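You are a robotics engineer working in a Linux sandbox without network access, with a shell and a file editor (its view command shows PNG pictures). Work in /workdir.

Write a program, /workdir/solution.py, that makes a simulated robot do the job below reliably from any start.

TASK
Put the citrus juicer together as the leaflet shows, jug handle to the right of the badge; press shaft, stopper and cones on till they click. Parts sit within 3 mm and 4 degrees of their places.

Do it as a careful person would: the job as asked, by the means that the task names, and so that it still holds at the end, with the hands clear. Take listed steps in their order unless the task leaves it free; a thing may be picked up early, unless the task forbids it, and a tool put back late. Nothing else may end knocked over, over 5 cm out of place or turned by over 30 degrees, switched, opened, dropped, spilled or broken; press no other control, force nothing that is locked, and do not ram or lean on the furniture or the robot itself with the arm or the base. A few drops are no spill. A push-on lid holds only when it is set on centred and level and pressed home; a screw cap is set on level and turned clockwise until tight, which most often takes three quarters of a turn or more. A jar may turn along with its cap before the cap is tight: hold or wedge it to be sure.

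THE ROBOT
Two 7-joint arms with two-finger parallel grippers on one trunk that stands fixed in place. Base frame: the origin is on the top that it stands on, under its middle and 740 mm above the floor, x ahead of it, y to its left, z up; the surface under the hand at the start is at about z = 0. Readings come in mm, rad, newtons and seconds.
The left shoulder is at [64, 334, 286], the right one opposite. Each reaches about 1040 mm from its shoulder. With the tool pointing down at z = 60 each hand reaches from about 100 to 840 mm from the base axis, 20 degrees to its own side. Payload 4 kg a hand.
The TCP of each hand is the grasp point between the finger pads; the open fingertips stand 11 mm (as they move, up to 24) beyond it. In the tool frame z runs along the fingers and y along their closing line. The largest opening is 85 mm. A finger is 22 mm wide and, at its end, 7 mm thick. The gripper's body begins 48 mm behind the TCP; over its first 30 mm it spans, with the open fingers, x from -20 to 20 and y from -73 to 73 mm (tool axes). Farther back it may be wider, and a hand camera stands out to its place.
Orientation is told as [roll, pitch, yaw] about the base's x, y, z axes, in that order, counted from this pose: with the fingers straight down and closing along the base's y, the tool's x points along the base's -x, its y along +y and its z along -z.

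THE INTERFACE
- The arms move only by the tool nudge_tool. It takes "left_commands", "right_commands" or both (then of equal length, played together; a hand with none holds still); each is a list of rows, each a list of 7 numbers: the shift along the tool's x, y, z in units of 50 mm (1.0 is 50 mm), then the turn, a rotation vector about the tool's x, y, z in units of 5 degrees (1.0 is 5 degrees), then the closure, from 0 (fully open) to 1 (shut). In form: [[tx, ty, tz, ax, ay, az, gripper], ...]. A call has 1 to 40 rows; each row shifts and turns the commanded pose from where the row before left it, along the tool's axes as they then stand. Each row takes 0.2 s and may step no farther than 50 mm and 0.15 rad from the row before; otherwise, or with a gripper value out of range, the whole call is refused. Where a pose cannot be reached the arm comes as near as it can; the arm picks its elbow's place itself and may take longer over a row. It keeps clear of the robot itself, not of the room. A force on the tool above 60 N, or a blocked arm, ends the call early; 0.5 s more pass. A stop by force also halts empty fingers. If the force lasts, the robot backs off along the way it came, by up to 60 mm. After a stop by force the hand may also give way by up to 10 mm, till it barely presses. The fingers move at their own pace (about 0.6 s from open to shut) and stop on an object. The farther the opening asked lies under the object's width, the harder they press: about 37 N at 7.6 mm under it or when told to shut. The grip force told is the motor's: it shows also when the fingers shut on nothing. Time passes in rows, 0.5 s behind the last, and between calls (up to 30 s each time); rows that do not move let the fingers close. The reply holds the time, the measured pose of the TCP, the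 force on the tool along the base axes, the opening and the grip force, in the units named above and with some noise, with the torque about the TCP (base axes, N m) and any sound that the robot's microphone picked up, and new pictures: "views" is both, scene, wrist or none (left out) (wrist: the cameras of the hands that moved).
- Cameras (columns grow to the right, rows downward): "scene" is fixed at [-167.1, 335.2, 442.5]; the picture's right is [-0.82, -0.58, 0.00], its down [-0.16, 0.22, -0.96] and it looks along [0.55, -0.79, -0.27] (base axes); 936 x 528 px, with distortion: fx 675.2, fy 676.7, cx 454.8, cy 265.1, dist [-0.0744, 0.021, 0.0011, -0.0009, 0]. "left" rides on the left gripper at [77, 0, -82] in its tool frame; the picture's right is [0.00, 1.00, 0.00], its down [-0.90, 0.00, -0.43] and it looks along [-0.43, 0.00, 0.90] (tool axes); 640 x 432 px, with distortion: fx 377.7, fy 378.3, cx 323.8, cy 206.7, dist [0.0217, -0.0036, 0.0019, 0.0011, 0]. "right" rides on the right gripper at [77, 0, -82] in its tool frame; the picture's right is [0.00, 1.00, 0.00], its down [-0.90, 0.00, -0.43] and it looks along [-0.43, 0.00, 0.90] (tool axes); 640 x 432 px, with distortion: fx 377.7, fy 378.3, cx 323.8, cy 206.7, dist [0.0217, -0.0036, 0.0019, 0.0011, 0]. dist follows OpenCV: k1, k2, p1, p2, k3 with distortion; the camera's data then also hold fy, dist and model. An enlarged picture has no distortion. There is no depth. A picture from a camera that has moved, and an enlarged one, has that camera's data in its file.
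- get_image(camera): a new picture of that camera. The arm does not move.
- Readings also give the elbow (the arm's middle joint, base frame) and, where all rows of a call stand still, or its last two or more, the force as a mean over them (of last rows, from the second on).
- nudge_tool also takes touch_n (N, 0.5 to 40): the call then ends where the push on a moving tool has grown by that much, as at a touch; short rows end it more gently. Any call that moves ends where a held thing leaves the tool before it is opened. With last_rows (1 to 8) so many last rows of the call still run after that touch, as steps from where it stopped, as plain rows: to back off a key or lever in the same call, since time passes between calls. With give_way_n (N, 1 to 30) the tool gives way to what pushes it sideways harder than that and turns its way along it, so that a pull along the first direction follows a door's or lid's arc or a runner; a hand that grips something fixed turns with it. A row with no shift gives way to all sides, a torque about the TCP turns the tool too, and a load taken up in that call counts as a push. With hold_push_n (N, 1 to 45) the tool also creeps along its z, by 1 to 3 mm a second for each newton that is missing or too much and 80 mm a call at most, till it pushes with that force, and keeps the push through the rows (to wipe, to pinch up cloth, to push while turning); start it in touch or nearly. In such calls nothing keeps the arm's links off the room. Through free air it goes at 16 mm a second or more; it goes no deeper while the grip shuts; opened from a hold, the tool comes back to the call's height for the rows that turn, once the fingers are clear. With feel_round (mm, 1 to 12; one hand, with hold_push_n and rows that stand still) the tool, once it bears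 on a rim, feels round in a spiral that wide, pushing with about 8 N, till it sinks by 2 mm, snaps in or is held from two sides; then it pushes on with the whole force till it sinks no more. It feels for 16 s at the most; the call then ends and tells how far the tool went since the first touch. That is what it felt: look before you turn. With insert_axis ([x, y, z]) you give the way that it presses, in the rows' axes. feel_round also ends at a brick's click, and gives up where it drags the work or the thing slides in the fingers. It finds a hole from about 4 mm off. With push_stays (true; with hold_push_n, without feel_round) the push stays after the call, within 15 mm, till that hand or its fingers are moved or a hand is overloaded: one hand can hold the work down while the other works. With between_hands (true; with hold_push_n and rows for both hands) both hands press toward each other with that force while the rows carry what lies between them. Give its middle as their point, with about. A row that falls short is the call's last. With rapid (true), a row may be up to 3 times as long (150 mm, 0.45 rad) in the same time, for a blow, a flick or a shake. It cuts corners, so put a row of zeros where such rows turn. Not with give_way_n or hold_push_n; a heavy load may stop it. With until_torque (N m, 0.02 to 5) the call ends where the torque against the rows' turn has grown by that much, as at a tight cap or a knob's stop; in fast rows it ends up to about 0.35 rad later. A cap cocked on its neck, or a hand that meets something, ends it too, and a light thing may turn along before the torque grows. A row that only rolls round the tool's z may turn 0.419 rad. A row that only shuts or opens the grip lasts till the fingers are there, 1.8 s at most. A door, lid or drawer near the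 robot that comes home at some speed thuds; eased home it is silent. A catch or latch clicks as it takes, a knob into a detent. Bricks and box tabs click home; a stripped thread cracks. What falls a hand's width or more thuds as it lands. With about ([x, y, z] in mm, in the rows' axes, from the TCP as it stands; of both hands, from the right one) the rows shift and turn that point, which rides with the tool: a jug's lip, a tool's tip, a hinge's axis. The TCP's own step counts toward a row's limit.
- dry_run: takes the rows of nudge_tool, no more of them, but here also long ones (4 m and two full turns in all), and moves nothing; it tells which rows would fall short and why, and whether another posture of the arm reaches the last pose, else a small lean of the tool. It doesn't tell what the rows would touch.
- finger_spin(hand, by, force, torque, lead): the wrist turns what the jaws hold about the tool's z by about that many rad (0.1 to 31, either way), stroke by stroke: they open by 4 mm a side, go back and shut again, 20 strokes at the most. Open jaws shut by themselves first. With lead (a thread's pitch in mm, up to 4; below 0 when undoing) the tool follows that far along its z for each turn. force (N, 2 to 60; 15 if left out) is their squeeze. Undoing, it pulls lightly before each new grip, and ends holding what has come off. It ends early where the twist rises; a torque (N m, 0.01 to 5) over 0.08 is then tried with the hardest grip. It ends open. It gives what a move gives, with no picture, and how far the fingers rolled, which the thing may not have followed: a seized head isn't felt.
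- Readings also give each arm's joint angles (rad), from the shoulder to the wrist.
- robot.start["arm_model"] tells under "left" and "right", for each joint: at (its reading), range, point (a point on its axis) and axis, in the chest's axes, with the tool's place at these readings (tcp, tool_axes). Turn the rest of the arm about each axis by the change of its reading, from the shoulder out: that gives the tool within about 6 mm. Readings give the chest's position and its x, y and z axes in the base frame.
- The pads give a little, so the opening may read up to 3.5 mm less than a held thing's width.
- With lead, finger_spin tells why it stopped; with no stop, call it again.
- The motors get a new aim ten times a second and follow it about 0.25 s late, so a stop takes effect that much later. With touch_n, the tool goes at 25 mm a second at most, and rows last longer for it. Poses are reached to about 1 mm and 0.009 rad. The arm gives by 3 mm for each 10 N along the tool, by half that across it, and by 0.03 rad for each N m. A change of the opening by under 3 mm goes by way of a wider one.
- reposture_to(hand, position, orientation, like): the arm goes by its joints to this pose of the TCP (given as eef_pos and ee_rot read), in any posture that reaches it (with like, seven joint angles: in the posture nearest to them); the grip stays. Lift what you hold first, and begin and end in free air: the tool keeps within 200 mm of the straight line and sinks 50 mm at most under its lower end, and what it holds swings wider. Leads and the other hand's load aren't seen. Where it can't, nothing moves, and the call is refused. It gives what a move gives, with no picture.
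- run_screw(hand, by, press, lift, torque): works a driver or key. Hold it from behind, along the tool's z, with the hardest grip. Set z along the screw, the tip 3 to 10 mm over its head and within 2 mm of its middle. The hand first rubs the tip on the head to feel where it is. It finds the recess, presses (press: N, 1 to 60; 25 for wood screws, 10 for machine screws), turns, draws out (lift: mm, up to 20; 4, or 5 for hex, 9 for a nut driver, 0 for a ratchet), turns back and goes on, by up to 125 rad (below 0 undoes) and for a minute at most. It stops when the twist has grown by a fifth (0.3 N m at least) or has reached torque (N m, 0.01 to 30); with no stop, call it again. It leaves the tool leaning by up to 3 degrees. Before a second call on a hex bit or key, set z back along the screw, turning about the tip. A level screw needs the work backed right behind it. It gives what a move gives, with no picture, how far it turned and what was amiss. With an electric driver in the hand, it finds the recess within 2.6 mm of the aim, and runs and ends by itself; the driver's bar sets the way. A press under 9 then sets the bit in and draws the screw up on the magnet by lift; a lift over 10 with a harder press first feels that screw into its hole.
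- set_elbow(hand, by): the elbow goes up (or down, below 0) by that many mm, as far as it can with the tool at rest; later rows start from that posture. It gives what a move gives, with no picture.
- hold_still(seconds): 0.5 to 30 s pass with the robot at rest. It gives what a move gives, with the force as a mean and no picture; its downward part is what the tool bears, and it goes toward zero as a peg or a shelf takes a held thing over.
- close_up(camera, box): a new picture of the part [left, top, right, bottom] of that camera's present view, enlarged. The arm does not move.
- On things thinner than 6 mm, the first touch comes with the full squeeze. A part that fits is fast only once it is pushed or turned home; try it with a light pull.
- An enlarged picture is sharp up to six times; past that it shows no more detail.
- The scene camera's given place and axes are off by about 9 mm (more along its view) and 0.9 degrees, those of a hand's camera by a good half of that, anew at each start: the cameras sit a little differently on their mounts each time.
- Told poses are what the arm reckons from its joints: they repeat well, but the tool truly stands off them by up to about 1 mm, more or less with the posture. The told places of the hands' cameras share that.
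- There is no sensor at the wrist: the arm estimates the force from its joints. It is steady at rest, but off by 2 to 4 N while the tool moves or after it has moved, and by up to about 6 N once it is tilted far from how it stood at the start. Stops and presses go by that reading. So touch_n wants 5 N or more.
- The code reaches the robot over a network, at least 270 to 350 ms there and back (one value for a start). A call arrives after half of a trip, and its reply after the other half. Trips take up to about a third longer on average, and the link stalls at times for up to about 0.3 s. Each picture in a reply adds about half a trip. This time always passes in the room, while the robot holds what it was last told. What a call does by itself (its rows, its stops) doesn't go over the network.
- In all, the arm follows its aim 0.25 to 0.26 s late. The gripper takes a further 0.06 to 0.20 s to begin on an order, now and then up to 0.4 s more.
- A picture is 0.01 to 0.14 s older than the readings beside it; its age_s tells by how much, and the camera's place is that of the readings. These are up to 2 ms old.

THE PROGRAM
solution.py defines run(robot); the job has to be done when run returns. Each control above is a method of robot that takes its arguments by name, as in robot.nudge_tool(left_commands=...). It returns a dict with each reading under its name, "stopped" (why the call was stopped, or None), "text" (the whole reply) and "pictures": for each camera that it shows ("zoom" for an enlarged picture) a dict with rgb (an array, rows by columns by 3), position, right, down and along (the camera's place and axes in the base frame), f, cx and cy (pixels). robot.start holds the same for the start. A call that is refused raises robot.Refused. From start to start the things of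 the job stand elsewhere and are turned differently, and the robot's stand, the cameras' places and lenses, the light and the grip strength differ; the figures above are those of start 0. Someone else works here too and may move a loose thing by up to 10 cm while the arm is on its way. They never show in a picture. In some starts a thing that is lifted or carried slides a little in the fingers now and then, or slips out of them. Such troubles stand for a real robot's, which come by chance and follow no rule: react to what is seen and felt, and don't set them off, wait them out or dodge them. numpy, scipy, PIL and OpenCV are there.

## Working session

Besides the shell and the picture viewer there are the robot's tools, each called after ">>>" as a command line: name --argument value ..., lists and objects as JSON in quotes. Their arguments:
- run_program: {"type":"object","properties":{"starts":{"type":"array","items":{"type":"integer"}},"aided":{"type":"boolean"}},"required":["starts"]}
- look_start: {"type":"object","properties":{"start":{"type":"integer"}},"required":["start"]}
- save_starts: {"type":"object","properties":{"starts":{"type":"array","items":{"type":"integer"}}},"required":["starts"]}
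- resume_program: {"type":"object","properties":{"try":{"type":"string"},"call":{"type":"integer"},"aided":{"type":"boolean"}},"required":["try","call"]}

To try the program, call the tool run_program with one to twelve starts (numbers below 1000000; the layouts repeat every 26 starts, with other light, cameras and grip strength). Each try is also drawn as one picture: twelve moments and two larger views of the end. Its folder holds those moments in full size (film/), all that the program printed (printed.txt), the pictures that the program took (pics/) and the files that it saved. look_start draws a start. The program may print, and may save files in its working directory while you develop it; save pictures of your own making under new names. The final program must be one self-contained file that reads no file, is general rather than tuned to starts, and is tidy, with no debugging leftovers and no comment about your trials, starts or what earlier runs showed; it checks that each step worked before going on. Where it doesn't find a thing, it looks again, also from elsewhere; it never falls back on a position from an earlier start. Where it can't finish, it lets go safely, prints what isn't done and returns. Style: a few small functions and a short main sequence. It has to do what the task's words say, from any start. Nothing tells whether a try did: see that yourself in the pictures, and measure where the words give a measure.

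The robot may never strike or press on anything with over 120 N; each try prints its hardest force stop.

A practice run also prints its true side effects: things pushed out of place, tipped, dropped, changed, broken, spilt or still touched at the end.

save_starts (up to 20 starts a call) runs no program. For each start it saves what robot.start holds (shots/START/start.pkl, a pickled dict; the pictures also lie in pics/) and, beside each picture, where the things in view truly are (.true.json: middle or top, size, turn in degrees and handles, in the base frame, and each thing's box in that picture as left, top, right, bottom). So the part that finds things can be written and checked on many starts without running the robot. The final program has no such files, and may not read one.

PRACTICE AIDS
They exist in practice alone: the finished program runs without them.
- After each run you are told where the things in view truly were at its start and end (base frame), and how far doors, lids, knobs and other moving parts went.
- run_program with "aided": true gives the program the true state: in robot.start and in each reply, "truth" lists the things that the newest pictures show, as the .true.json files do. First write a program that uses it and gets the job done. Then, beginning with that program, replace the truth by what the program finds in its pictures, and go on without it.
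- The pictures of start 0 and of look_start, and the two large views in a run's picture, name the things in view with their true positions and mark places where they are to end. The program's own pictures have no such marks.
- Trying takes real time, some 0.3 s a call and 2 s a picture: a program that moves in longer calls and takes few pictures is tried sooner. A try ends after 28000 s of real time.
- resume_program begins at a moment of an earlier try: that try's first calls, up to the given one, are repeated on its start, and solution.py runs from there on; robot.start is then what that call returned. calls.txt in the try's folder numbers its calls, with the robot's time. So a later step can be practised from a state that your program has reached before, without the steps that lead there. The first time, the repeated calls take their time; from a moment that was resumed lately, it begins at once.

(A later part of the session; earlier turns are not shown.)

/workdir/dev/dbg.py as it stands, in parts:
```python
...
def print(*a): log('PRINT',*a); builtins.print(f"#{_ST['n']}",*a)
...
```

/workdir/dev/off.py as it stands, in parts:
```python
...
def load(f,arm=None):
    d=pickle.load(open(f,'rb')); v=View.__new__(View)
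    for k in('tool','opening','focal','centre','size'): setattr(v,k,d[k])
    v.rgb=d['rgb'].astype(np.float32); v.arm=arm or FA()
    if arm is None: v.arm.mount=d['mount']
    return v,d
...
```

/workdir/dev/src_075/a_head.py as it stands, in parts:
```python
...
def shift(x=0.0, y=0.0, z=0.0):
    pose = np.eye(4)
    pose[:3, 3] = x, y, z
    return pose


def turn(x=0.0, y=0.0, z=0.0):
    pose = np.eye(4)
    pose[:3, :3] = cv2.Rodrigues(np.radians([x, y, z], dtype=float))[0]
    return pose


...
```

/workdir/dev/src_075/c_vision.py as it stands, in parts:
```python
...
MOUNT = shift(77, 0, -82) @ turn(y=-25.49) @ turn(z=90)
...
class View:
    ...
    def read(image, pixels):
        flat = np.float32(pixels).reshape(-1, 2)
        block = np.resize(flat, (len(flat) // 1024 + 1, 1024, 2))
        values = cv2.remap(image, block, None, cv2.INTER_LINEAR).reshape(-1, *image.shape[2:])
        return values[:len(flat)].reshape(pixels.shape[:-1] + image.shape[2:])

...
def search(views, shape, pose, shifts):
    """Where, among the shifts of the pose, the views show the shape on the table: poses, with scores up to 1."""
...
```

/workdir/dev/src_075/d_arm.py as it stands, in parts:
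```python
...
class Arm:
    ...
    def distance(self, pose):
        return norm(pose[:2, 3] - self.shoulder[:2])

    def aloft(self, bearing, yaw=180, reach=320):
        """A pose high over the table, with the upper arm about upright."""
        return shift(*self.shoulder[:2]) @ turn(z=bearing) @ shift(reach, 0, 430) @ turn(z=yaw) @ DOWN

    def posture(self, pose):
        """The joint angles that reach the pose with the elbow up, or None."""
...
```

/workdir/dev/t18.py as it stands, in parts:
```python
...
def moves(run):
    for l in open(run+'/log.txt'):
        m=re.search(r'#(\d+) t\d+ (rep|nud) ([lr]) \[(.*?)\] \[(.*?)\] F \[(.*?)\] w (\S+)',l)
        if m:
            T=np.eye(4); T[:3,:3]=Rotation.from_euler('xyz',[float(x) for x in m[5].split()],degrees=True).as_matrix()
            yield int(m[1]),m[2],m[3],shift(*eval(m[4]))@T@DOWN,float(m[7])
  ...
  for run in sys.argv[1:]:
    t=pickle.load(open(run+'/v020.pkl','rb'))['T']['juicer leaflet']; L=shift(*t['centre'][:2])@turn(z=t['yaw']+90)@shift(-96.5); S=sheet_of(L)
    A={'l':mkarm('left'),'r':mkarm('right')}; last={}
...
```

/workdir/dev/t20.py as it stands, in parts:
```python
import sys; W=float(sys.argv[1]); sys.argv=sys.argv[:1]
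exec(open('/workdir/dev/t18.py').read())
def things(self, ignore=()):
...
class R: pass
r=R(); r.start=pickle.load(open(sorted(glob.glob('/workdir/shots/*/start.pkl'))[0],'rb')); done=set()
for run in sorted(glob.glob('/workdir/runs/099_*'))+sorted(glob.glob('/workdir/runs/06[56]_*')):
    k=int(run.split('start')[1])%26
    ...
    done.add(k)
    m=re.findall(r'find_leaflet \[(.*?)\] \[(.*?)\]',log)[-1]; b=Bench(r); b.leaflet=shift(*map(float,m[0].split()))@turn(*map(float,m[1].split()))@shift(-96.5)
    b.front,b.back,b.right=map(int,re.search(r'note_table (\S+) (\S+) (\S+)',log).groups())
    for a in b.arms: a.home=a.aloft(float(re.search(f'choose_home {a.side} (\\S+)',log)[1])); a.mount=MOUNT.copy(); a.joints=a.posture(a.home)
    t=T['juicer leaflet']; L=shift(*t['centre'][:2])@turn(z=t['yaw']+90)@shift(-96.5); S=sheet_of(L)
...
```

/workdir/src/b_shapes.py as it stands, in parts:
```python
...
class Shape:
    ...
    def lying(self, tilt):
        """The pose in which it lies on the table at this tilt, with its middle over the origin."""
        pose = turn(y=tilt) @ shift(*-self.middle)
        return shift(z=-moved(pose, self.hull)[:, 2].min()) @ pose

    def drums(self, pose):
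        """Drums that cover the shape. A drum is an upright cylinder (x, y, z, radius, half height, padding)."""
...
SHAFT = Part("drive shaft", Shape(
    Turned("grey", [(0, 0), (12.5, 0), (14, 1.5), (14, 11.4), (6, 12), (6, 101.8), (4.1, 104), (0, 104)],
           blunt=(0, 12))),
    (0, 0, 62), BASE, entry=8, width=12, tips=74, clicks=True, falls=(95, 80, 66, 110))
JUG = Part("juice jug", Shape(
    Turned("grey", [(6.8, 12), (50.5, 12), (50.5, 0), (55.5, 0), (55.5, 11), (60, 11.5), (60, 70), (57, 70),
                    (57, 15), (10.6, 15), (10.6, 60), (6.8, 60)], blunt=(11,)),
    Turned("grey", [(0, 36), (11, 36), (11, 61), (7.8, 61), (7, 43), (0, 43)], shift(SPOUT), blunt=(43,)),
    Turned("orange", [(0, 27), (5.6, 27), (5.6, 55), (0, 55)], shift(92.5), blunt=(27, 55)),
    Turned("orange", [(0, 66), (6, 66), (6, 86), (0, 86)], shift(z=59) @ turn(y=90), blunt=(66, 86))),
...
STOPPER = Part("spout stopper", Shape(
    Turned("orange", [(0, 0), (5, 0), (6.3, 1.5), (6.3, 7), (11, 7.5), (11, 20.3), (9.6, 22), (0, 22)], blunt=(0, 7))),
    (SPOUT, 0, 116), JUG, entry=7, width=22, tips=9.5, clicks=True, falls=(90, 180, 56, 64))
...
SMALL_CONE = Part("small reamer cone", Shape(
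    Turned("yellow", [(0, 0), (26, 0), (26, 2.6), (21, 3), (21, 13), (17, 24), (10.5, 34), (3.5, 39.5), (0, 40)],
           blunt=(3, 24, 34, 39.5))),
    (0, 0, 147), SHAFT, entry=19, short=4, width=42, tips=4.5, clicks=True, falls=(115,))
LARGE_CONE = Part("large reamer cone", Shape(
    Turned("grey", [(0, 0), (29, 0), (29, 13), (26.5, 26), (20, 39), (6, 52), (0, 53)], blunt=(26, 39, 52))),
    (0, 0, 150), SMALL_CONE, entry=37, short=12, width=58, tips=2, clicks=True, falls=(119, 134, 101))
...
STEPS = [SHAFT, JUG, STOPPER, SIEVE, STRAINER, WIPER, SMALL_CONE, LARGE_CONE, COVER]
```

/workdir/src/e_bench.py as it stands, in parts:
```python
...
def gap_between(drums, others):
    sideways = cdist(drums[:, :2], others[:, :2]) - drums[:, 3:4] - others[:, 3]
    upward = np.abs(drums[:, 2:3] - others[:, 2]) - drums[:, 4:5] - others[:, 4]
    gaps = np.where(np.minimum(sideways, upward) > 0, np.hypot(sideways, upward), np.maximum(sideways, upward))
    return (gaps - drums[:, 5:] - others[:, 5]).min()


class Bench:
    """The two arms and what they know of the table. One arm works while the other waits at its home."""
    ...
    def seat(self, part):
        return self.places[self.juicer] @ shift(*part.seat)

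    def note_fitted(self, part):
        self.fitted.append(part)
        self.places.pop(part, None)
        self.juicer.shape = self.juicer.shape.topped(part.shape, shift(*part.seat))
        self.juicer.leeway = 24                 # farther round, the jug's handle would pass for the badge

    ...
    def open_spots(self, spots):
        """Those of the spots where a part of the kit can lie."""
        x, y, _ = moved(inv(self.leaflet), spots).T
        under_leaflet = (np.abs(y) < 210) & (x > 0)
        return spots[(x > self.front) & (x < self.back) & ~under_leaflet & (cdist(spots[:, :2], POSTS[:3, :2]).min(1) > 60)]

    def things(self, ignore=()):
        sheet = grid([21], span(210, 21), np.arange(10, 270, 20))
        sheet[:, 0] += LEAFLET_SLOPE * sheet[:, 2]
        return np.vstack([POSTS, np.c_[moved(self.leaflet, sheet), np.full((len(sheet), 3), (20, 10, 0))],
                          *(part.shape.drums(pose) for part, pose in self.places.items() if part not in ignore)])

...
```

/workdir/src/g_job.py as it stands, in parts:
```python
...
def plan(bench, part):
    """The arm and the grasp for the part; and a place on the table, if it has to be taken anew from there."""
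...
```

>>> run_program --starts '[309,310,311,312,313,314,315,317,318,319,321,323]' --aided true

```text
start 309: the program ran to its end; ended at 788 s after 369 calls; force stops 0; side effects: none; picture: runs/100_start309/film.png
truly, at the start (base frame, mm): juicer base middle [289.0, -672.0, 35.0], turned 161.0 degrees; juice jug middle [255.0, -951.0, 35.0], turned 103.0 degrees; fine juice sieve middle [234.0, -478.0, 14.0], turned -116.0 degrees; pulp strainer middle [411.0, -455.0, 17.0], turned -91.0 degrees; pulp wiper middle [461.0, -619.0, 8.0], turned -105.0 degrees; dust cover middle [440.0, -858.0, 37.0], turned -102.0 degrees; drive shaft middle [350.0, -287.0, 52.0], turned 144.0 degrees; spout stopper middle [216.0, -788.0, 11.0], turned -6.0 degrees; small reamer cone middle [443.0, -307.0, 20.0], turned -3.0 degrees; large reamer cone middle [482.0, -1008.0, 27.0], turned -85.0 degrees; three-armed plate middle [427.0, -15.0, 9.0], turned -90.0 degrees; pasta press leaflet middle [629.0, 170.0, 133.0], turned -90.0 degrees; wooden leg middle [300.0, -20.0, 30.0], turned -90.0 degrees; wooden leg middle [300.0, -80.0, 30.0], turned -90.0 degrees; press spindle middle [325.0, -165.0, 31.0], turned -90.0 degrees; spindle holder middle [325.0, -165.0, 15.0], turned -90.0 degrees
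truly, at the end (base frame, mm): juicer base middle [289.0, -672.0, 35.0], turned 161.0 degrees; juice jug middle [283.0, -670.0, 97.0], turned 161.0 degrees; fine juice sieve middle [289.0, -671.0, 133.0], turned -134.0 degrees; pulp strainer middle [288.0, -671.0, 144.0], turned -109.0 degrees; pulp wiper middle [289.0, -671.0, 138.0], turned 160.0 degrees; dust cover middle [289.0, -671.0, 191.0], turned -76.0 degrees; drive shaft middle [289.0, -672.0, 114.0], turned 140.0 degrees; spout stopper middle [362.0, -697.0, 127.0], turned 50.0 degrees; small reamer cone middle [289.0, -672.0, 167.0], turned -6.0 degrees; large reamer cone middle [289.0, -672.0, 177.0], turned -88.0 degrees
#369 ALL GOOD []

start 310: the program ran to its end; ended at 972 s after 443 calls; force stops 0; side effects: none; picture: runs/100_start310/film.png
truly, at the start (base frame, mm): juicer base middle [322.0, 61.0, 35.0], turned -89.0 degrees; juice jug middle [288.0, -133.0, 35.0], turned 85.0 degrees; fine juice sieve middle [271.0, 365.0, 14.0], turned -58.0 degrees; pulp strainer middle [440.0, 310.0, 17.0], turned -90.0 degrees; pulp wiper middle [424.0, 1.0, 8.0], turned 90.0 degrees; dust cover middle [443.0, -150.0, 37.0], turned -82.0 degrees; drive shaft middle [434.0, 171.0, 52.0], turned 70.0 degrees; spout stopper middle [316.0, 200.0, 11.0], turned 69.0 degrees; small reamer cone middle [551.0, 385.0, 20.0], turned -163.0 degrees; large reamer cone middle [496.0, -316.0, 27.0], turned -68.0 degrees; juicer leaflet middle [629.0, 90.0, 133.0], turned -90.0 degrees; press spindle middle [325.0, 585.0, 31.0], turned -90.0 degrees; spindle holder middle [325.0, 585.0, 15.0], turned -90.0 degrees; three-armed plate middle [427.0, 735.0, 9.0], turned -90.0 degrees
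truly, at the end (base frame, mm): juicer base middle [322.0, 61.0, 35.0], turned -89.0 degrees; juice jug middle [323.0, 54.0, 97.0], turned -89.0 degrees; fine juice sieve middle [323.0, 61.0, 133.0], turned -73.0 degrees; pulp strainer middle [323.0, 62.0, 144.0], turned -88.0 degrees; pulp wiper middle [322.0, 61.0, 138.0], turned -89.0 degrees; dust cover middle [322.0, 63.0, 191.0], turned -21.0 degrees; drive shaft middle [322.0, 61.0, 114.0], turned 72.0 degrees; spout stopper middle [321.0, 137.0, 127.0], turned 100.0 degrees; small reamer cone middle [322.0, 61.0, 167.0], turned -160.0 degrees; large reamer cone middle [322.0, 61.0, 177.0], turned -69.0 degrees; press spindle middle [325.0, 585.0, 31.0], turned -90.0 degrees; spindle holder middle [325.0, 585.0, 15.0], turned -90.0 degrees
#326 Setback: the large reamer cone is not where it was
#394 Setback: the dust cover has slid askew in the fingers
#443 ALL GOOD []

start 311: the program ran to its end; ended at 813 s after 376 calls; force stops 0; side effects: none; picture: runs/100_start311/film.png
truly, at the start (base frame, mm): juicer base middle [314.0, -658.0, 35.0], turned -87.0 degrees; juice jug middle [183.0, -894.0, 35.0], turned 94.0 degrees; fine juice sieve middle [226.0, -471.0, 14.0], turned -178.0 degrees; pulp strainer middle [535.0, -323.0, 17.0], turned 97.0 degrees; pulp wiper middle [445.0, -737.0, 8.0], turned -92.0 degrees; dust cover middle [366.0, -890.0, 37.0], turned 109.0 degrees; drive shaft middle [433.0, -596.0, 52.0], turned 75.0 degrees; spout stopper middle [480.0, -944.0, 11.0], turned 123.0 degrees; small reamer cone middle [341.0, -315.0, 20.0], turned 83.0 degrees; large reamer cone middle [251.0, -1039.0, 27.0], turned 93.0 degrees; pasta press leaflet middle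 [629.0, 170.0, 133.0], turned -90.0 degrees; three-armed plate middle [427.0, -15.0, 9.0], turned -90.0 degrees; wooden leg middle [300.0, -20.0, 30.0], turned -90.0 degrees; wooden leg middle [300.0, 40.0, 30.0], turned -90.0 degrees; wooden leg middle [300.0, -80.0, 30.0], turned -90.0 degrees; press spindle middle [325.0, -165.0, 31.0], turned -90.0 degrees
truly, at the end (base frame, mm): juicer base middle [314.0, -658.0, 35.0], turned -87.0 degrees; juice jug middle [314.0, -664.0, 97.0], turned -87.0 degrees; fine juice sieve middle [314.0, -659.0, 133.0], turned -161.0 degrees; pulp strainer middle [314.0, -659.0, 144.0], turned 71.0 degrees; pulp wiper middle [314.0, -659.0, 138.0], turned -86.0 degrees; dust cover middle [314.0, -659.0, 191.0], turned 158.0 degrees; spout stopper middle [310.0, -581.0, 127.0], turned -85.0 degrees; small reamer cone middle [314.0, -658.0, 167.0], turned 14.0 degrees; large reamer cone middle [314.0, -658.0, 177.0], turned 99.0 degrees
#376 ALL GOOD []

start 312: the program ran to its end; ended at 792 s after 341 calls; force stops 0; side effects: none; picture: runs/100_start312/film.png
truly, at the start (base frame, mm): juicer base middle [315.0, -660.0, 35.0], turned -90.0 degrees; juice jug middle [255.0, -877.0, 35.0], turned -50.0 degrees; fine juice sieve middle [231.0, -473.0, 14.0], turned -3.0 degrees; pulp strainer middle [436.0, -329.0, 17.0], turned 73.0 degrees; pulp wiper middle [449.0, -641.0, 8.0], turned 110.0 degrees; dust cover middle [453.0, -896.0, 37.0], turned -97.0 degrees; drive shaft middle [368.0, -469.0, 52.0], turned 125.0 degrees; spout stopper middle [488.0, -1059.0, 11.0], turned -55.0 degrees; small reamer cone middle [280.0, -324.0, 20.0], turned 166.0 degrees; large reamer cone middle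 [343.0, -1061.0, 27.0], turned 62.0 degrees; three-armed plate middle [427.0, -15.0, 9.0], turned -90.0 degrees; press spindle middle [325.0, -165.0, 31.0], turned -90.0 degrees; wooden leg middle [300.0, -20.0, 30.0], turned -90.0 degrees; wooden leg middle [300.0, -80.0, 30.0], turned -90.0 degrees; spindle holder middle [325.0, -165.0, 15.0], turned -90.0 degrees; pasta press leaflet middle [629.0, 170.0, 133.0], turned -90.0 degrees
truly, at the end (base frame, mm): juicer base middle [315.0, -660.0, 35.0], turned -90.0 degrees; juice jug middle [316.0, -666.0, 97.0], turned -90.0 degrees; fine juice sieve middle [231.0, -473.0, 14.0], turned -3.0 degrees; pulp strainer middle [436.0, -329.0, 17.0], turned 73.0 degrees; pulp wiper middle [449.0, -641.0, 8.0], turned 110.0 degrees; dust cover middle [453.0, -896.0, 37.0], turned -97.0 degrees; drive shaft middle [315.0, -660.0, 114.0], turned -85.0 degrees; spout stopper middle [466.0, -1067.0, 11.0], turned -72.0 degrees; small reamer cone middle [280.0, -324.0, 20.0], turned 166.0 degrees; large reamer cone middle [343.0, -1061.0, 27.0], turned 62.0 degrees
#59 ['heard: thud'] drive shaft
#59 Setback: the hand has met something or lost its load
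#191 ['heard: thud'] juice jug
#192 Setback: the hand has met something or lost its load
#254 Setback: the hand has met something or lost its load
#273 Setback: the spout stopper is out of reach
#289 Setback: the spout stopper is out of reach
#305 Setback: the spout stopper is out of reach
#321 Setback: the spout stopper is out of reach
#337 Setback: the spout stopper is out of reach
#337 Giving up: too many setbacks. Not done: spout stopper, fine juice sieve, pulp strainer, pulp wiper, small reamer cone, large reamer cone, dust cover
#341 BAD ['stopper 520.1 0 90', 'sieve 236.8 0 0']

start 313: the program ran to its end; ended at 796 s after 396 calls; force stops 0; side effects: none; picture: runs/100_start313/film.png
truly, at the start (base frame, mm): juicer base middle [273.0, -177.0, 35.0], turned -115.0 degrees; juice jug middle [217.0, -454.0, 35.0], turned 96.0 degrees; fine juice sieve middle [250.0, 20.0, 14.0], turned 144.0 degrees; pulp strainer middle [457.0, 195.0, 17.0], turned -139.0 degrees; pulp wiper middle [434.0, -170.0, 8.0], turned -83.0 degrees; dust cover middle [438.0, -377.0, 37.0], turned -106.0 degrees; drive shaft middle [305.0, 211.0, 52.0], turned 130.0 degrees; spout stopper middle [461.0, 79.0, 11.0], turned 13.0 degrees; small reamer cone middle [423.0, -30.0, 20.0], turned -81.0 degrees; large reamer cone middle [479.0, -534.0, 27.0], turned -24.0 degrees; juicer leaflet middle [629.0, -160.0, 133.0], turned -90.0 degrees; spindle holder middle [325.0, 335.0, 15.0], turned -90.0 degrees; wooden leg middle [300.0, 420.0, 30.0], turned -90.0 degrees
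truly, at the end (base frame, mm): juicer base middle [273.0, -177.0, 35.0], turned -115.0 degrees; juice jug middle [270.0, -183.0, 97.0], turned -114.0 degrees; fine juice sieve middle [273.0, -177.0, 133.0], turned 136.0 degrees; pulp strainer middle [274.0, -177.0, 144.0], turned -103.0 degrees; pulp wiper middle [273.0, -177.0, 138.0], turned -114.0 degrees; dust cover middle [273.0, -177.0, 191.0], turned -70.0 degrees; drive shaft middle [273.0, -177.0, 114.0], turned 164.0 degrees; spout stopper middle [304.0, -107.0, 127.0], turned 48.0 degrees; small reamer cone middle [273.0, -177.0, 167.0], turned -62.0 degrees; large reamer cone middle [273.0, -177.0, 177.0], turned 84.0 degrees; wooden leg middle [300.0, 480.0, 30.0], turned -90.0 degrees
#218 ['heard: pop'] pulp strainer
#396 ALL GOOD []

start 314: the program ran to its end; ended at 903 s after 404 calls; force stops 0; side effects: none; picture: runs/100_start314/film.png
truly, at the start (base frame, mm): juicer base middle [214.0, -204.0, 35.0], turned -50.0 degrees; juice jug middle [325.0, -416.0, 35.0], turned 178.0 degrees; fine juice sieve middle [131.0, -60.0, 14.0], turned -45.0 degrees; pulp strainer middle [204.0, 211.0, 17.0], turned -142.0 degrees; pulp wiper middle [372.0, -70.0, 8.0], turned 25.0 degrees; dust cover middle [492.0, -241.0, 37.0], turned 72.0 degrees; drive shaft middle [331.0, -161.0, 52.0], turned -154.0 degrees; spout stopper middle [513.0, -390.0, 11.0], turned 175.0 degrees; small reamer cone middle [120.0, 89.0, 20.0], turned -135.0 degrees; large reamer cone middle [633.0, -334.0, 27.0], turned -46.0 degrees; juicer leaflet middle [487.0, 49.0, 133.0], turned -45.0 degrees
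truly, at the end (base frame, mm): juicer base middle [214.0, -204.0, 35.0], turned -50.0 degrees; juice jug middle [218.0, -209.0, 97.0], turned -50.0 degrees; fine juice sieve middle [214.0, -205.0, 133.0], turned -48.0 degrees; pulp strainer middle [214.0, -204.0, 144.0], turned 33.0 degrees; pulp wiper middle [214.0, -205.0, 138.0], turned -50.0 degrees; dust cover middle [214.0, -205.0, 191.0], turned 127.0 degrees; drive shaft middle [214.0, -204.0, 114.0], turned -160.0 degrees; spout stopper middle [164.0, -145.0, 127.0], turned -55.0 degrees; small reamer cone middle [214.0, -204.0, 167.0], turned -139.0 degrees; large reamer cone middle [214.0, -204.0, 177.0], turned 56.0 degrees; juicer leaflet middle [487.0, 49.0, 133.0], turned -45.0 degrees
#113 Setback: the juice jug is not where it was
#404 ALL GOOD []

start 315: the program ran to its end; ended at 882 s after 385 calls; force stops 0; side effects: none; picture: runs/100_start315/film.png
truly, at the start (base frame, mm): juicer base middle [212.0, 129.0, 35.0], turned -156.0 degrees; juice jug middle [133.0, -121.0, 35.0], turned 91.0 degrees; fine juice sieve middle [216.0, 422.0, 14.0], turned 79.0 degrees; pulp strainer middle [394.0, 302.0, 17.0], turned -89.0 degrees; pulp wiper middle [375.0, 150.0, 8.0], turned 58.0 degrees; dust cover middle [337.0, -71.0, 37.0], turned -56.0 degrees; drive shaft middle [341.0, 409.0, 52.0], turned 33.0 degrees; spout stopper middle [288.0, 307.0, 11.0], turned -158.0 degrees; small reamer cone middle [542.0, 373.0, 20.0], turned 149.0 degrees; large reamer cone middle [464.0, -233.0, 27.0], turned 18.0 degrees; juicer leaflet middle [579.0, 90.0, 133.0], turned -90.0 degrees; press spindle middle [275.0, 585.0, 31.0], turned -90.0 degrees; spindle holder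 middle [275.0, 585.0, 15.0], turned -90.0 degrees; wooden leg middle [250.0, 670.0, 30.0], turned -90.0 degrees; three-armed plate middle [377.0, 735.0, 9.0], turned -90.0 degrees; wooden leg middle [250.0, 730.0, 30.0], turned -90.0 degrees
truly, at the end (base frame, mm): juicer base middle [212.0, 129.0, 35.0], turned -156.0 degrees; juice jug middle [206.0, 127.0, 97.0], turned -156.0 degrees; fine juice sieve middle [212.0, 130.0, 133.0], turned 177.0 degrees; pulp strainer middle [211.0, 130.0, 144.0], turned 85.0 degrees; pulp wiper middle [212.0, 129.0, 138.0], turned 24.0 degrees; dust cover middle [210.0, 130.0, 191.0], turned -2.0 degrees; drive shaft middle [212.0, 129.0, 114.0], turned 27.0 degrees; spout stopper middle [282.0, 161.0, 127.0], turned 32.0 degrees; small reamer cone middle [212.0, 129.0, 167.0], turned 68.0 degrees; large reamer cone middle [212.0, 129.0, 177.0], turned 40.0 degrees; press spindle middle [275.0, 585.0, 31.0], turned -90.0 degrees; wooden leg middle [250.0, 670.0, 30.0], turned -90.0 degrees; wooden leg middle [250.0, 730.0, 30.0], turned -90.0 degrees; thumb nut middle [185.0, 665.0, 7.0], turned -90.0 degrees; spindle holder middle [275.0, 585.0, 15.0], turned -90.0 degrees
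#385 ALL GOOD []

start 317: the program ran to its end; ended at 804 s after 394 calls; force stops 0; side effects: none; picture: runs/100_start317/film.png
truly, at the start (base frame, mm): juicer base middle [268.0, -689.0, 35.0], turned -95.0 degrees; juice jug middle [154.0, -948.0, 35.0], turned 109.0 degrees; fine juice sieve middle [297.0, -517.0, 14.0], turned -96.0 degrees; pulp strainer middle [466.0, -409.0, 17.0], turned -133.0 degrees; pulp wiper middle [494.0, -684.0, 8.0], turned -87.0 degrees; dust cover middle [399.0, -910.0, 37.0], turned -117.0 degrees; drive shaft middle [410.0, -608.0, 52.0], turned 169.0 degrees; spout stopper middle [387.0, -790.0, 11.0], turned 156.0 degrees; small reamer cone middle [209.0, -394.0, 20.0], turned 117.0 degrees; large reamer cone middle [301.0, -1166.0, 27.0], turned -69.0 degrees; pasta press leaflet middle [629.0, 70.0, 133.0], turned -90.0 degrees; wooden leg middle [300.0, -60.0, 30.0], turned -90.0 degrees; three-armed plate middle [427.0, -115.0, 9.0], turned -90.0 degrees; wooden leg middle [300.0, -120.0, 30.0], turned -90.0 degrees; pasta press base middle [320.0, 70.0, 48.0], turned -90.0 degrees; wooden leg middle [300.0, -180.0, 30.0], turned -90.0 degrees
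truly, at the end (base frame, mm): juicer base middle [268.0, -689.0, 35.0], turned -95.0 degrees; juice jug middle [268.0, -695.0, 97.0], turned -95.0 degrees; fine juice sieve middle [268.0, -689.0, 133.0], turned -26.0 degrees; pulp strainer middle [268.0, -689.0, 144.0], turned 164.0 degrees; pulp wiper middle [268.0, -689.0, 138.0], turned -95.0 degrees; dust cover middle [268.0, -688.0, 191.0], turned -62.0 degrees; spout stopper middle [275.0, -612.0, 127.0], turned 148.0 degrees; small reamer cone middle [268.0, -689.0, 167.0], turned 81.0 degrees; large reamer cone middle [268.0, -689.0, 177.0], turned -58.0 degrees
#209 ['heard: thud'] pulp strainer
#209 Setback: the hand has met something or lost its load
#394 ALL GOOD []

start 318: the program ran to its end; ended at 823 s after 395 calls; force stops 0; side effects: none; picture: runs/100_start318/film.png
truly, at the start (base frame, mm): juicer base middle [316.0, -367.0, 35.0], turned -87.0 degrees; juice jug middle [261.0, -555.0, 35.0], turned 12.0 degrees; fine juice sieve middle [181.0, -137.0, 14.0], turned 94.0 degrees; pulp strainer middle [397.0, -146.0, 17.0], turned -53.0 degrees; pulp wiper middle [448.0, -371.0, 8.0], turned -103.0 degrees; dust cover middle [451.0, -570.0, 37.0], turned -83.0 degrees; drive shaft middle [436.0, -456.0, 52.0], turned -78.0 degrees; spout stopper middle [525.0, -740.0, 11.0], turned 143.0 degrees; small reamer cone middle [313.0, 5.0, 20.0], turned 170.0 degrees; large reamer cone middle [232.0, -754.0, 27.0], turned -55.0 degrees; spindle holder middle [325.0, 135.0, 15.0], turned -90.0 degrees; juicer leaflet middle [634.0, -356.0, 133.0], turned -89.0 degrees
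truly, at the end (base frame, mm): juicer base middle [316.0, -367.0, 35.0], turned -87.0 degrees; juice jug middle [317.0, -373.0, 97.0], turned -87.0 degrees; fine juice sieve middle [316.0, -367.0, 133.0], turned 97.0 degrees; pulp strainer middle [316.0, -367.0, 144.0], turned -49.0 degrees; pulp wiper middle [316.0, -367.0, 138.0], turned -87.0 degrees; dust cover middle [316.0, -367.0, 191.0], turned -34.0 degrees; drive shaft middle [316.0, -367.0, 114.0], turned -44.0 degrees; spout stopper middle [312.0, -290.0, 127.0], turned -167.0 degrees; small reamer cone middle [316.0, -367.0, 167.0], turned 174.0 degrees; large reamer cone middle [316.0, -367.0, 177.0], turned 52.0 degrees
#243 ['heard: pop'] pulp wiper
#395 ALL GOOD []

start 319: the program ran to its end; ended at 934 s after 438 calls; force stops 0; side effects: none; picture: runs/100_start319/film.png
truly, at the start (base frame, mm): juicer base middle [232.0, -242.0, 35.0], turned -48.0 degrees; juice jug middle [339.0, -403.0, 35.0], turned -44.0 degrees; fine juice sieve middle [106.0, -137.0, 14.0], turned 131.0 degrees; pulp strainer middle [158.0, 96.0, 17.0], turned -19.0 degrees; pulp wiper middle [380.0, -156.0, 8.0], turned 56.0 degrees; dust cover middle [490.0, -267.0, 37.0], turned -48.0 degrees; drive shaft middle [165.0, -57.0, 52.0], turned 126.0 degrees; spout stopper middle [415.0, -513.0, 11.0], turned 167.0 degrees; small reamer cone middle [5.0, -214.0, 20.0], turned -143.0 degrees; large reamer cone middle [625.0, -449.0, 27.0], turned 155.0 degrees; juicer leaflet middle [500.0, -20.0, 133.0], turned -45.0 degrees
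truly, at the end (base frame, mm): juicer base middle [232.0, -242.0, 35.0], turned -48.0 degrees; juice jug middle [237.0, -246.0, 97.0], turned -48.0 degrees; fine juice sieve middle [233.0, -242.0, 133.0], turned 23.0 degrees; pulp strainer middle [233.0, -242.0, 144.0], turned -127.0 degrees; pulp wiper middle [232.0, -243.0, 138.0], turned -48.0 degrees; dust cover middle [233.0, -241.0, 191.0], turned -5.0 degrees; drive shaft middle [232.0, -242.0, 114.0], turned 152.0 degrees; spout stopper middle [181.0, -185.0, 127.0], turned 15.0 degrees; small reamer cone middle [232.0, -242.0, 167.0], turned -116.0 degrees; large reamer cone middle [232.0, -242.0, 177.0], turned 167.0 degrees; juicer leaflet middle [500.0, -20.0, 133.0], turned -45.0 degrees
#249 Setback: the pulp wiper is not where it was
#281 ['heard: pop'] pulp wiper
#438 ALL GOOD []

start 321: the program ran to its end; ended at 822 s after 379 calls; force stops 0; side effects: none; picture: runs/100_start321/film.png
truly, at the start (base frame, mm): juicer base middle [279.0, -189.0, 35.0], turned -46.0 degrees; juice jug middle [317.0, -447.0, 35.0], turned -126.0 degrees; fine juice sieve middle [126.0, -92.0, 14.0], turned -71.0 degrees; pulp strainer middle [214.0, 60.0, 17.0], turned -37.0 degrees; pulp wiper middle [342.0, -40.0, 8.0], turned 70.0 degrees; dust cover middle [463.0, -251.0, 37.0], turned -63.0 degrees; drive shaft middle [227.0, 223.0, 52.0], turned 140.0 degrees; spout stopper middle [424.0, -89.0, 11.0], turned -130.0 degrees; small reamer cone middle [98.0, 173.0, 20.0], turned 0.0 degrees; large reamer cone middle [580.0, -478.0, 27.0], turned -30.0 degrees; juicer leaflet middle [452.0, 85.0, 133.0], turned -45.0 degrees
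truly, at the end (base frame, mm): juicer base middle [279.0, -189.0, 35.0], turned -46.0 degrees; juice jug middle [284.0, -194.0, 97.0], turned -47.0 degrees; fine juice sieve middle [280.0, -189.0, 133.0], turned 63.0 degrees; pulp strainer middle [281.0, -189.0, 144.0], turned -97.0 degrees; pulp wiper middle [279.0, -189.0, 138.0], turned -47.0 degrees; dust cover middle [281.0, -189.0, 191.0], turned -19.0 degrees; drive shaft middle [279.0, -189.0, 114.0], turned -11.0 degrees; spout stopper middle [227.0, -133.0, 127.0], turned -161.0 degrees; small reamer cone middle [279.0, -189.0, 167.0], turned -16.0 degrees; large reamer cone middle [279.0, -189.0, 177.0], turned 58.0 degrees; juicer leaflet middle [452.0, 85.0, 133.0], turned -45.0 degrees
#379 ALL GOOD []

start 323: the program ran to its end; ended at 820 s after 386 calls; force stops 0; side effects: none; picture: runs/100_start323/film.png
truly, at the start (base frame, mm): juicer base middle [309.0, -164.0, 35.0], turned -89.0 degrees; juice jug middle [322.0, -566.0, 35.0], turned -7.0 degrees; fine juice sieve middle [181.0, 12.0, 14.0], turned 52.0 degrees; pulp strainer middle [442.0, 56.0, 17.0], turned -108.0 degrees; pulp wiper middle [488.0, -214.0, 8.0], turned 107.0 degrees; dust cover middle [305.0, -391.0, 37.0], turned 151.0 degrees; drive shaft middle [330.0, 115.0, 52.0], turned 8.0 degrees; spout stopper middle [463.0, -385.0, 11.0], turned 68.0 degrees; small reamer cone middle [406.0, 195.0, 20.0], turned 41.0 degrees; large reamer cone middle [560.0, -489.0, 27.0], turned 9.0 degrees; juicer leaflet middle [630.0, -175.0, 133.0], turned -90.0 degrees; press spindle middle [325.0, 335.0, 31.0], turned -90.0 degrees; spindle holder middle [325.0, 335.0, 15.0], turned -90.0 degrees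; wooden leg middle [300.0, 420.0, 30.0], turned -90.0 degrees
truly, at the end (base frame, mm): juicer base middle [309.0, -164.0, 35.0], turned -89.0 degrees; juice jug middle [310.0, -169.0, 97.0], turned -89.0 degrees; fine juice sieve middle [309.0, -163.0, 133.0], turned -7.0 degrees; pulp strainer middle [309.0, -163.0, 144.0], turned -73.0 degrees; pulp wiper middle [309.0, -164.0, 138.0], turned 91.0 degrees; dust cover middle [309.0, -163.0, 191.0], turned -118.0 degrees; drive shaft middle [309.0, -164.0, 114.0], turned 9.0 degrees; spout stopper middle [308.0, -86.0, 127.0], turned 127.0 degrees; small reamer cone middle [309.0, -164.0, 167.0], turned 13.0 degrees; large reamer cone middle [309.0, -164.0, 177.0], turned 8.0 degrees
#207 Setback: the pulp strainer is not where it was
#386 ALL GOOD []
```

```bash
cd /workdir; cat > dev/drops.py <<'E'
import re,glob,pickle,os,numpy as np
N=0
for f in sorted(glob.glob('runs/*/log.txt')):
    if f[5:8] not in ('047','048','054','065','066') and int(f[5:8])<99: continue
    N+=1; run=f[:-8]; L=open(f).read().split('\n'); part=None; T0=pickle.load(open(run+'/v020.pkl','rb'))['T']
    for i,l in enumerate(L):
        if '> add_part' in l: part=l.split('add_part ')[1]
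        if 'PRINT Setback' in l and ('lost its load' in l or 'slipped out' in l) and part:
            vs=[int(m[1]) for k in L[i:i+60] if (m:=re.search(r' v(\d+) ',k))][:9]
            t=pickle.load(open(run+f'/v{vs[-1]:03d}.pkl','rb'))['T'][part]
            print(run[5:],part.split()[-1 if 'cone' not in part else 0],'z',int(t['centre'][2]),'tilt',t['tilt'],'d',int(np.linalg.norm(np.subtract(t['centre'],T0.get(part,t)['centre'])[:2])),end='; ')
print(N)
E
python3 dev/drops.py
cat > dev/mc.py <<'E'
import sys; args=sys.argv[1:]; sys.argv=sys.argv[:1]
exec(open('/workdir/dev/t18.py').read())
class R: pass
r=R(); r.start=pickle.load(open(sorted(glob.glob('/workdir/shots/*/start.pkl'))[0],'rb')); RUNS={}
for run in sorted(glob.glob('/workdir/runs/099_*')+glob.glob('/workdir/runs/100_*'))+sorted(glob.glob('/workdir/runs/06[56]_*')):
    T=pickle.load(open(run+'/v020.pkl','rb'))['T']
    if all(p.name in T for p in STEPS): RUNS.setdefault(int(run.split('start')[1])%26,run)
def bench_for(run,part):
    log=open(run+'/log.txt').read(); T=pickle.load(open(run+'/v020.pkl','rb'))['T']
    m=re.findall(r'find_leaflet \[(.*?)\] \[(.*?)\]',log)[-1]; b=Bench(r); b.leaflet=shift(*map(float,m[0].split()))@turn(*map(float,m[1].split()))@shift(-96.5)
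    b.front,b.back,b.right=map(int,re.search(r'note_table (\S+) (\S+) (\S+)',log).groups())
    for a in b.arms: a.home=a.aloft(float(re.search(f'choose_home {a.side} (\\S+)',log)[1])); a.mount=MOUNT.copy(); a.joints=a.posture(a.home)
    for p in [b.juicer]+STEPS: b.places[p]=shift(*T[p.name]['centre'][:2])@turn(z=T[p.name]['yaw'])@shift(-5.7*(p is JUG))
    for p in STEPS[:STEPS.index(part)]: b.note_fitted(p)
    return b
def chain(b,p):
    for n in range(4):
        try: a,g,st=plan(b,p)
        except Setback: return 'X'
        if st is None: return str(n)
        b.places[p]=st; b.arm=a
    return 'L'
if args and args[0]=='far':
    for k,run in sorted(RUNS.items())[int(args[1])::2]:
        for p in (SHAFT,STOPPER,SMALL_CONE,LARGE_CONE):
            b=bench_for(run,p); P=b.places[p]; d=min(a.distance(P) for a in b.arms)
            if d>700:
                o=''
                for yaw in range(0,360,30): b.places[p]=shift(*P[:2,3])@turn(z=yaw)@p.shape.lying(p.falls[0]); o+=chain(b,p)
                print(k,p.name,round(d),o,flush=True)
if args and args[0]=='mc':
    for seed in range(int(args[1]),int(args[2]),2):
        rng=np.random.default_rng(seed); k=rng.choice(sorted(RUNS)); p=(SHAFT,STOPPER)[seed//2%2]; b=bench_for(RUNS[k],p); P=b.places[p]
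        while True:
            s=rng.uniform(0,1)*(rng.random()<.4); xy=P[:2,3]*(1-s)+b.seat(p)[:2,3]*s+rng.normal(0,30,2)
            Q=shift(*xy)@turn(z=rng.uniform(0,360))@p.shape.lying(p.falls[0])
            if gap_between(p.shape.drums(Q),b.things([p]))>-4 and len(b.open_spots(np.array([[*xy,0]]))): break
        b.places[p]=Q; g=gap_between(p.shape.drums(Q),b.things([p])); print(seed,k,p.name,xy.round(),round(min(a.distance(Q) for a in b.arms)),round(g),chain(b,p),flush=True)
E
time (python3 dev/mc.py mc 0 100 > /tmp/m0 & python3 dev/mc.py mc 1 100 > /tmp/m1; wait); cat /tmp/m0 /tmp/m1 | awk '{print $4,$NF}' | sort | uniq -c; grep -h -E "(X|L)$" /tmp/m0 /tmp/m1
```

```text
054_start63 stopper z 11 tilt 180 d 107; 054_start75 shaft z 10 tilt 95 d 96; 054_start75 jug z 35 tilt 0 d 30; 065_start114 cover z 37 tilt 0 d 74; 065_start116 shaft z 52 tilt 0 d 1; 065_start116 sieve z 14 tilt 0 d 9; 065_start118 small z 20 tilt 0 d 178; 065_start119 strainer z 17 tilt 0 d 71; 065_start120 stopper z 11 tilt 55 d 22; 066_start127 strainer z 17 tilt 0 d 116; 066_start135 strainer z 17 tilt 0 d 145; 066_start135 strainer z 17 tilt 0 d 147; 099_start242 jug z 35 tilt 0 d 4; 099_start303 wiper z 8 tilt 0 d 5; 099_start308 sieve z 14 tilt 0 d 4; 099_start308 sieve z 14 tilt 0 d 7; 100_start312 shaft z 10 tilt 95 d 41; 100_start312 jug z 35 tilt 0 d 34; 100_start312 stopper z 11 tilt 90 d 23; 100_start317 strainer z 17 tilt 0 d 128; 73
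     37 shaft 1
     12 shaft 2
      1 shaft 3
     28 stopper 1
     22 stopper 2
real	1m38.860s
user	3m11.343s
sys	0m0.229s
```

```bash
cd /workdir && ls src dev && wc -l src/*.py && cat dev/mk.sh
```

```text
dev:
base0.py
bias.py
c.sh
calls.py
cand_100.py
cone.py
dbg.py
drop.py
drops.py
e1.py
e2.py
e3.py
e4.py
e5.py
e6.py
e7.py
e8.py
ed.py
few.py
final_070.py
final_075.py
g.sh
insp.py
kin.py
kin0.py
lay.png
lg.sh
m1.npy
masks.py
mc.py
meas.py
mk.sh
mont.py
off.py
pics.py
plot.py
rz.py
seatstat.py
show.py
snaps.py
src_075
t.py
t10.py
t11.py
t12.py
t13.py
t14.py
t15.py
t16.py
t17.py
t18.py
t19.py
t2.py
t20.py
t3.py
t4.py
t5.py
t6.py
t7.py
t8.py
t9.py
tab.py
v.png
v1.png
when.py

src:
a_head.py
b_shapes.py
c_vision.py
d_arm.py
e_bench.py
f_find.py
g_job.py
   93 src/a_head.py
  162 src/b_shapes.py
  283 src/c_vision.py
  156 src/d_arm.py
  134 src/e_bench.py
  197 src/f_find.py
  414 src/g_job.py
 1439 total
#!/bin/bash
# builds solution.py from src + the given development files
cd /workdir; cat src/[a-y]_*.py "$@" > solution.py; python -m py_compile solution.py
```

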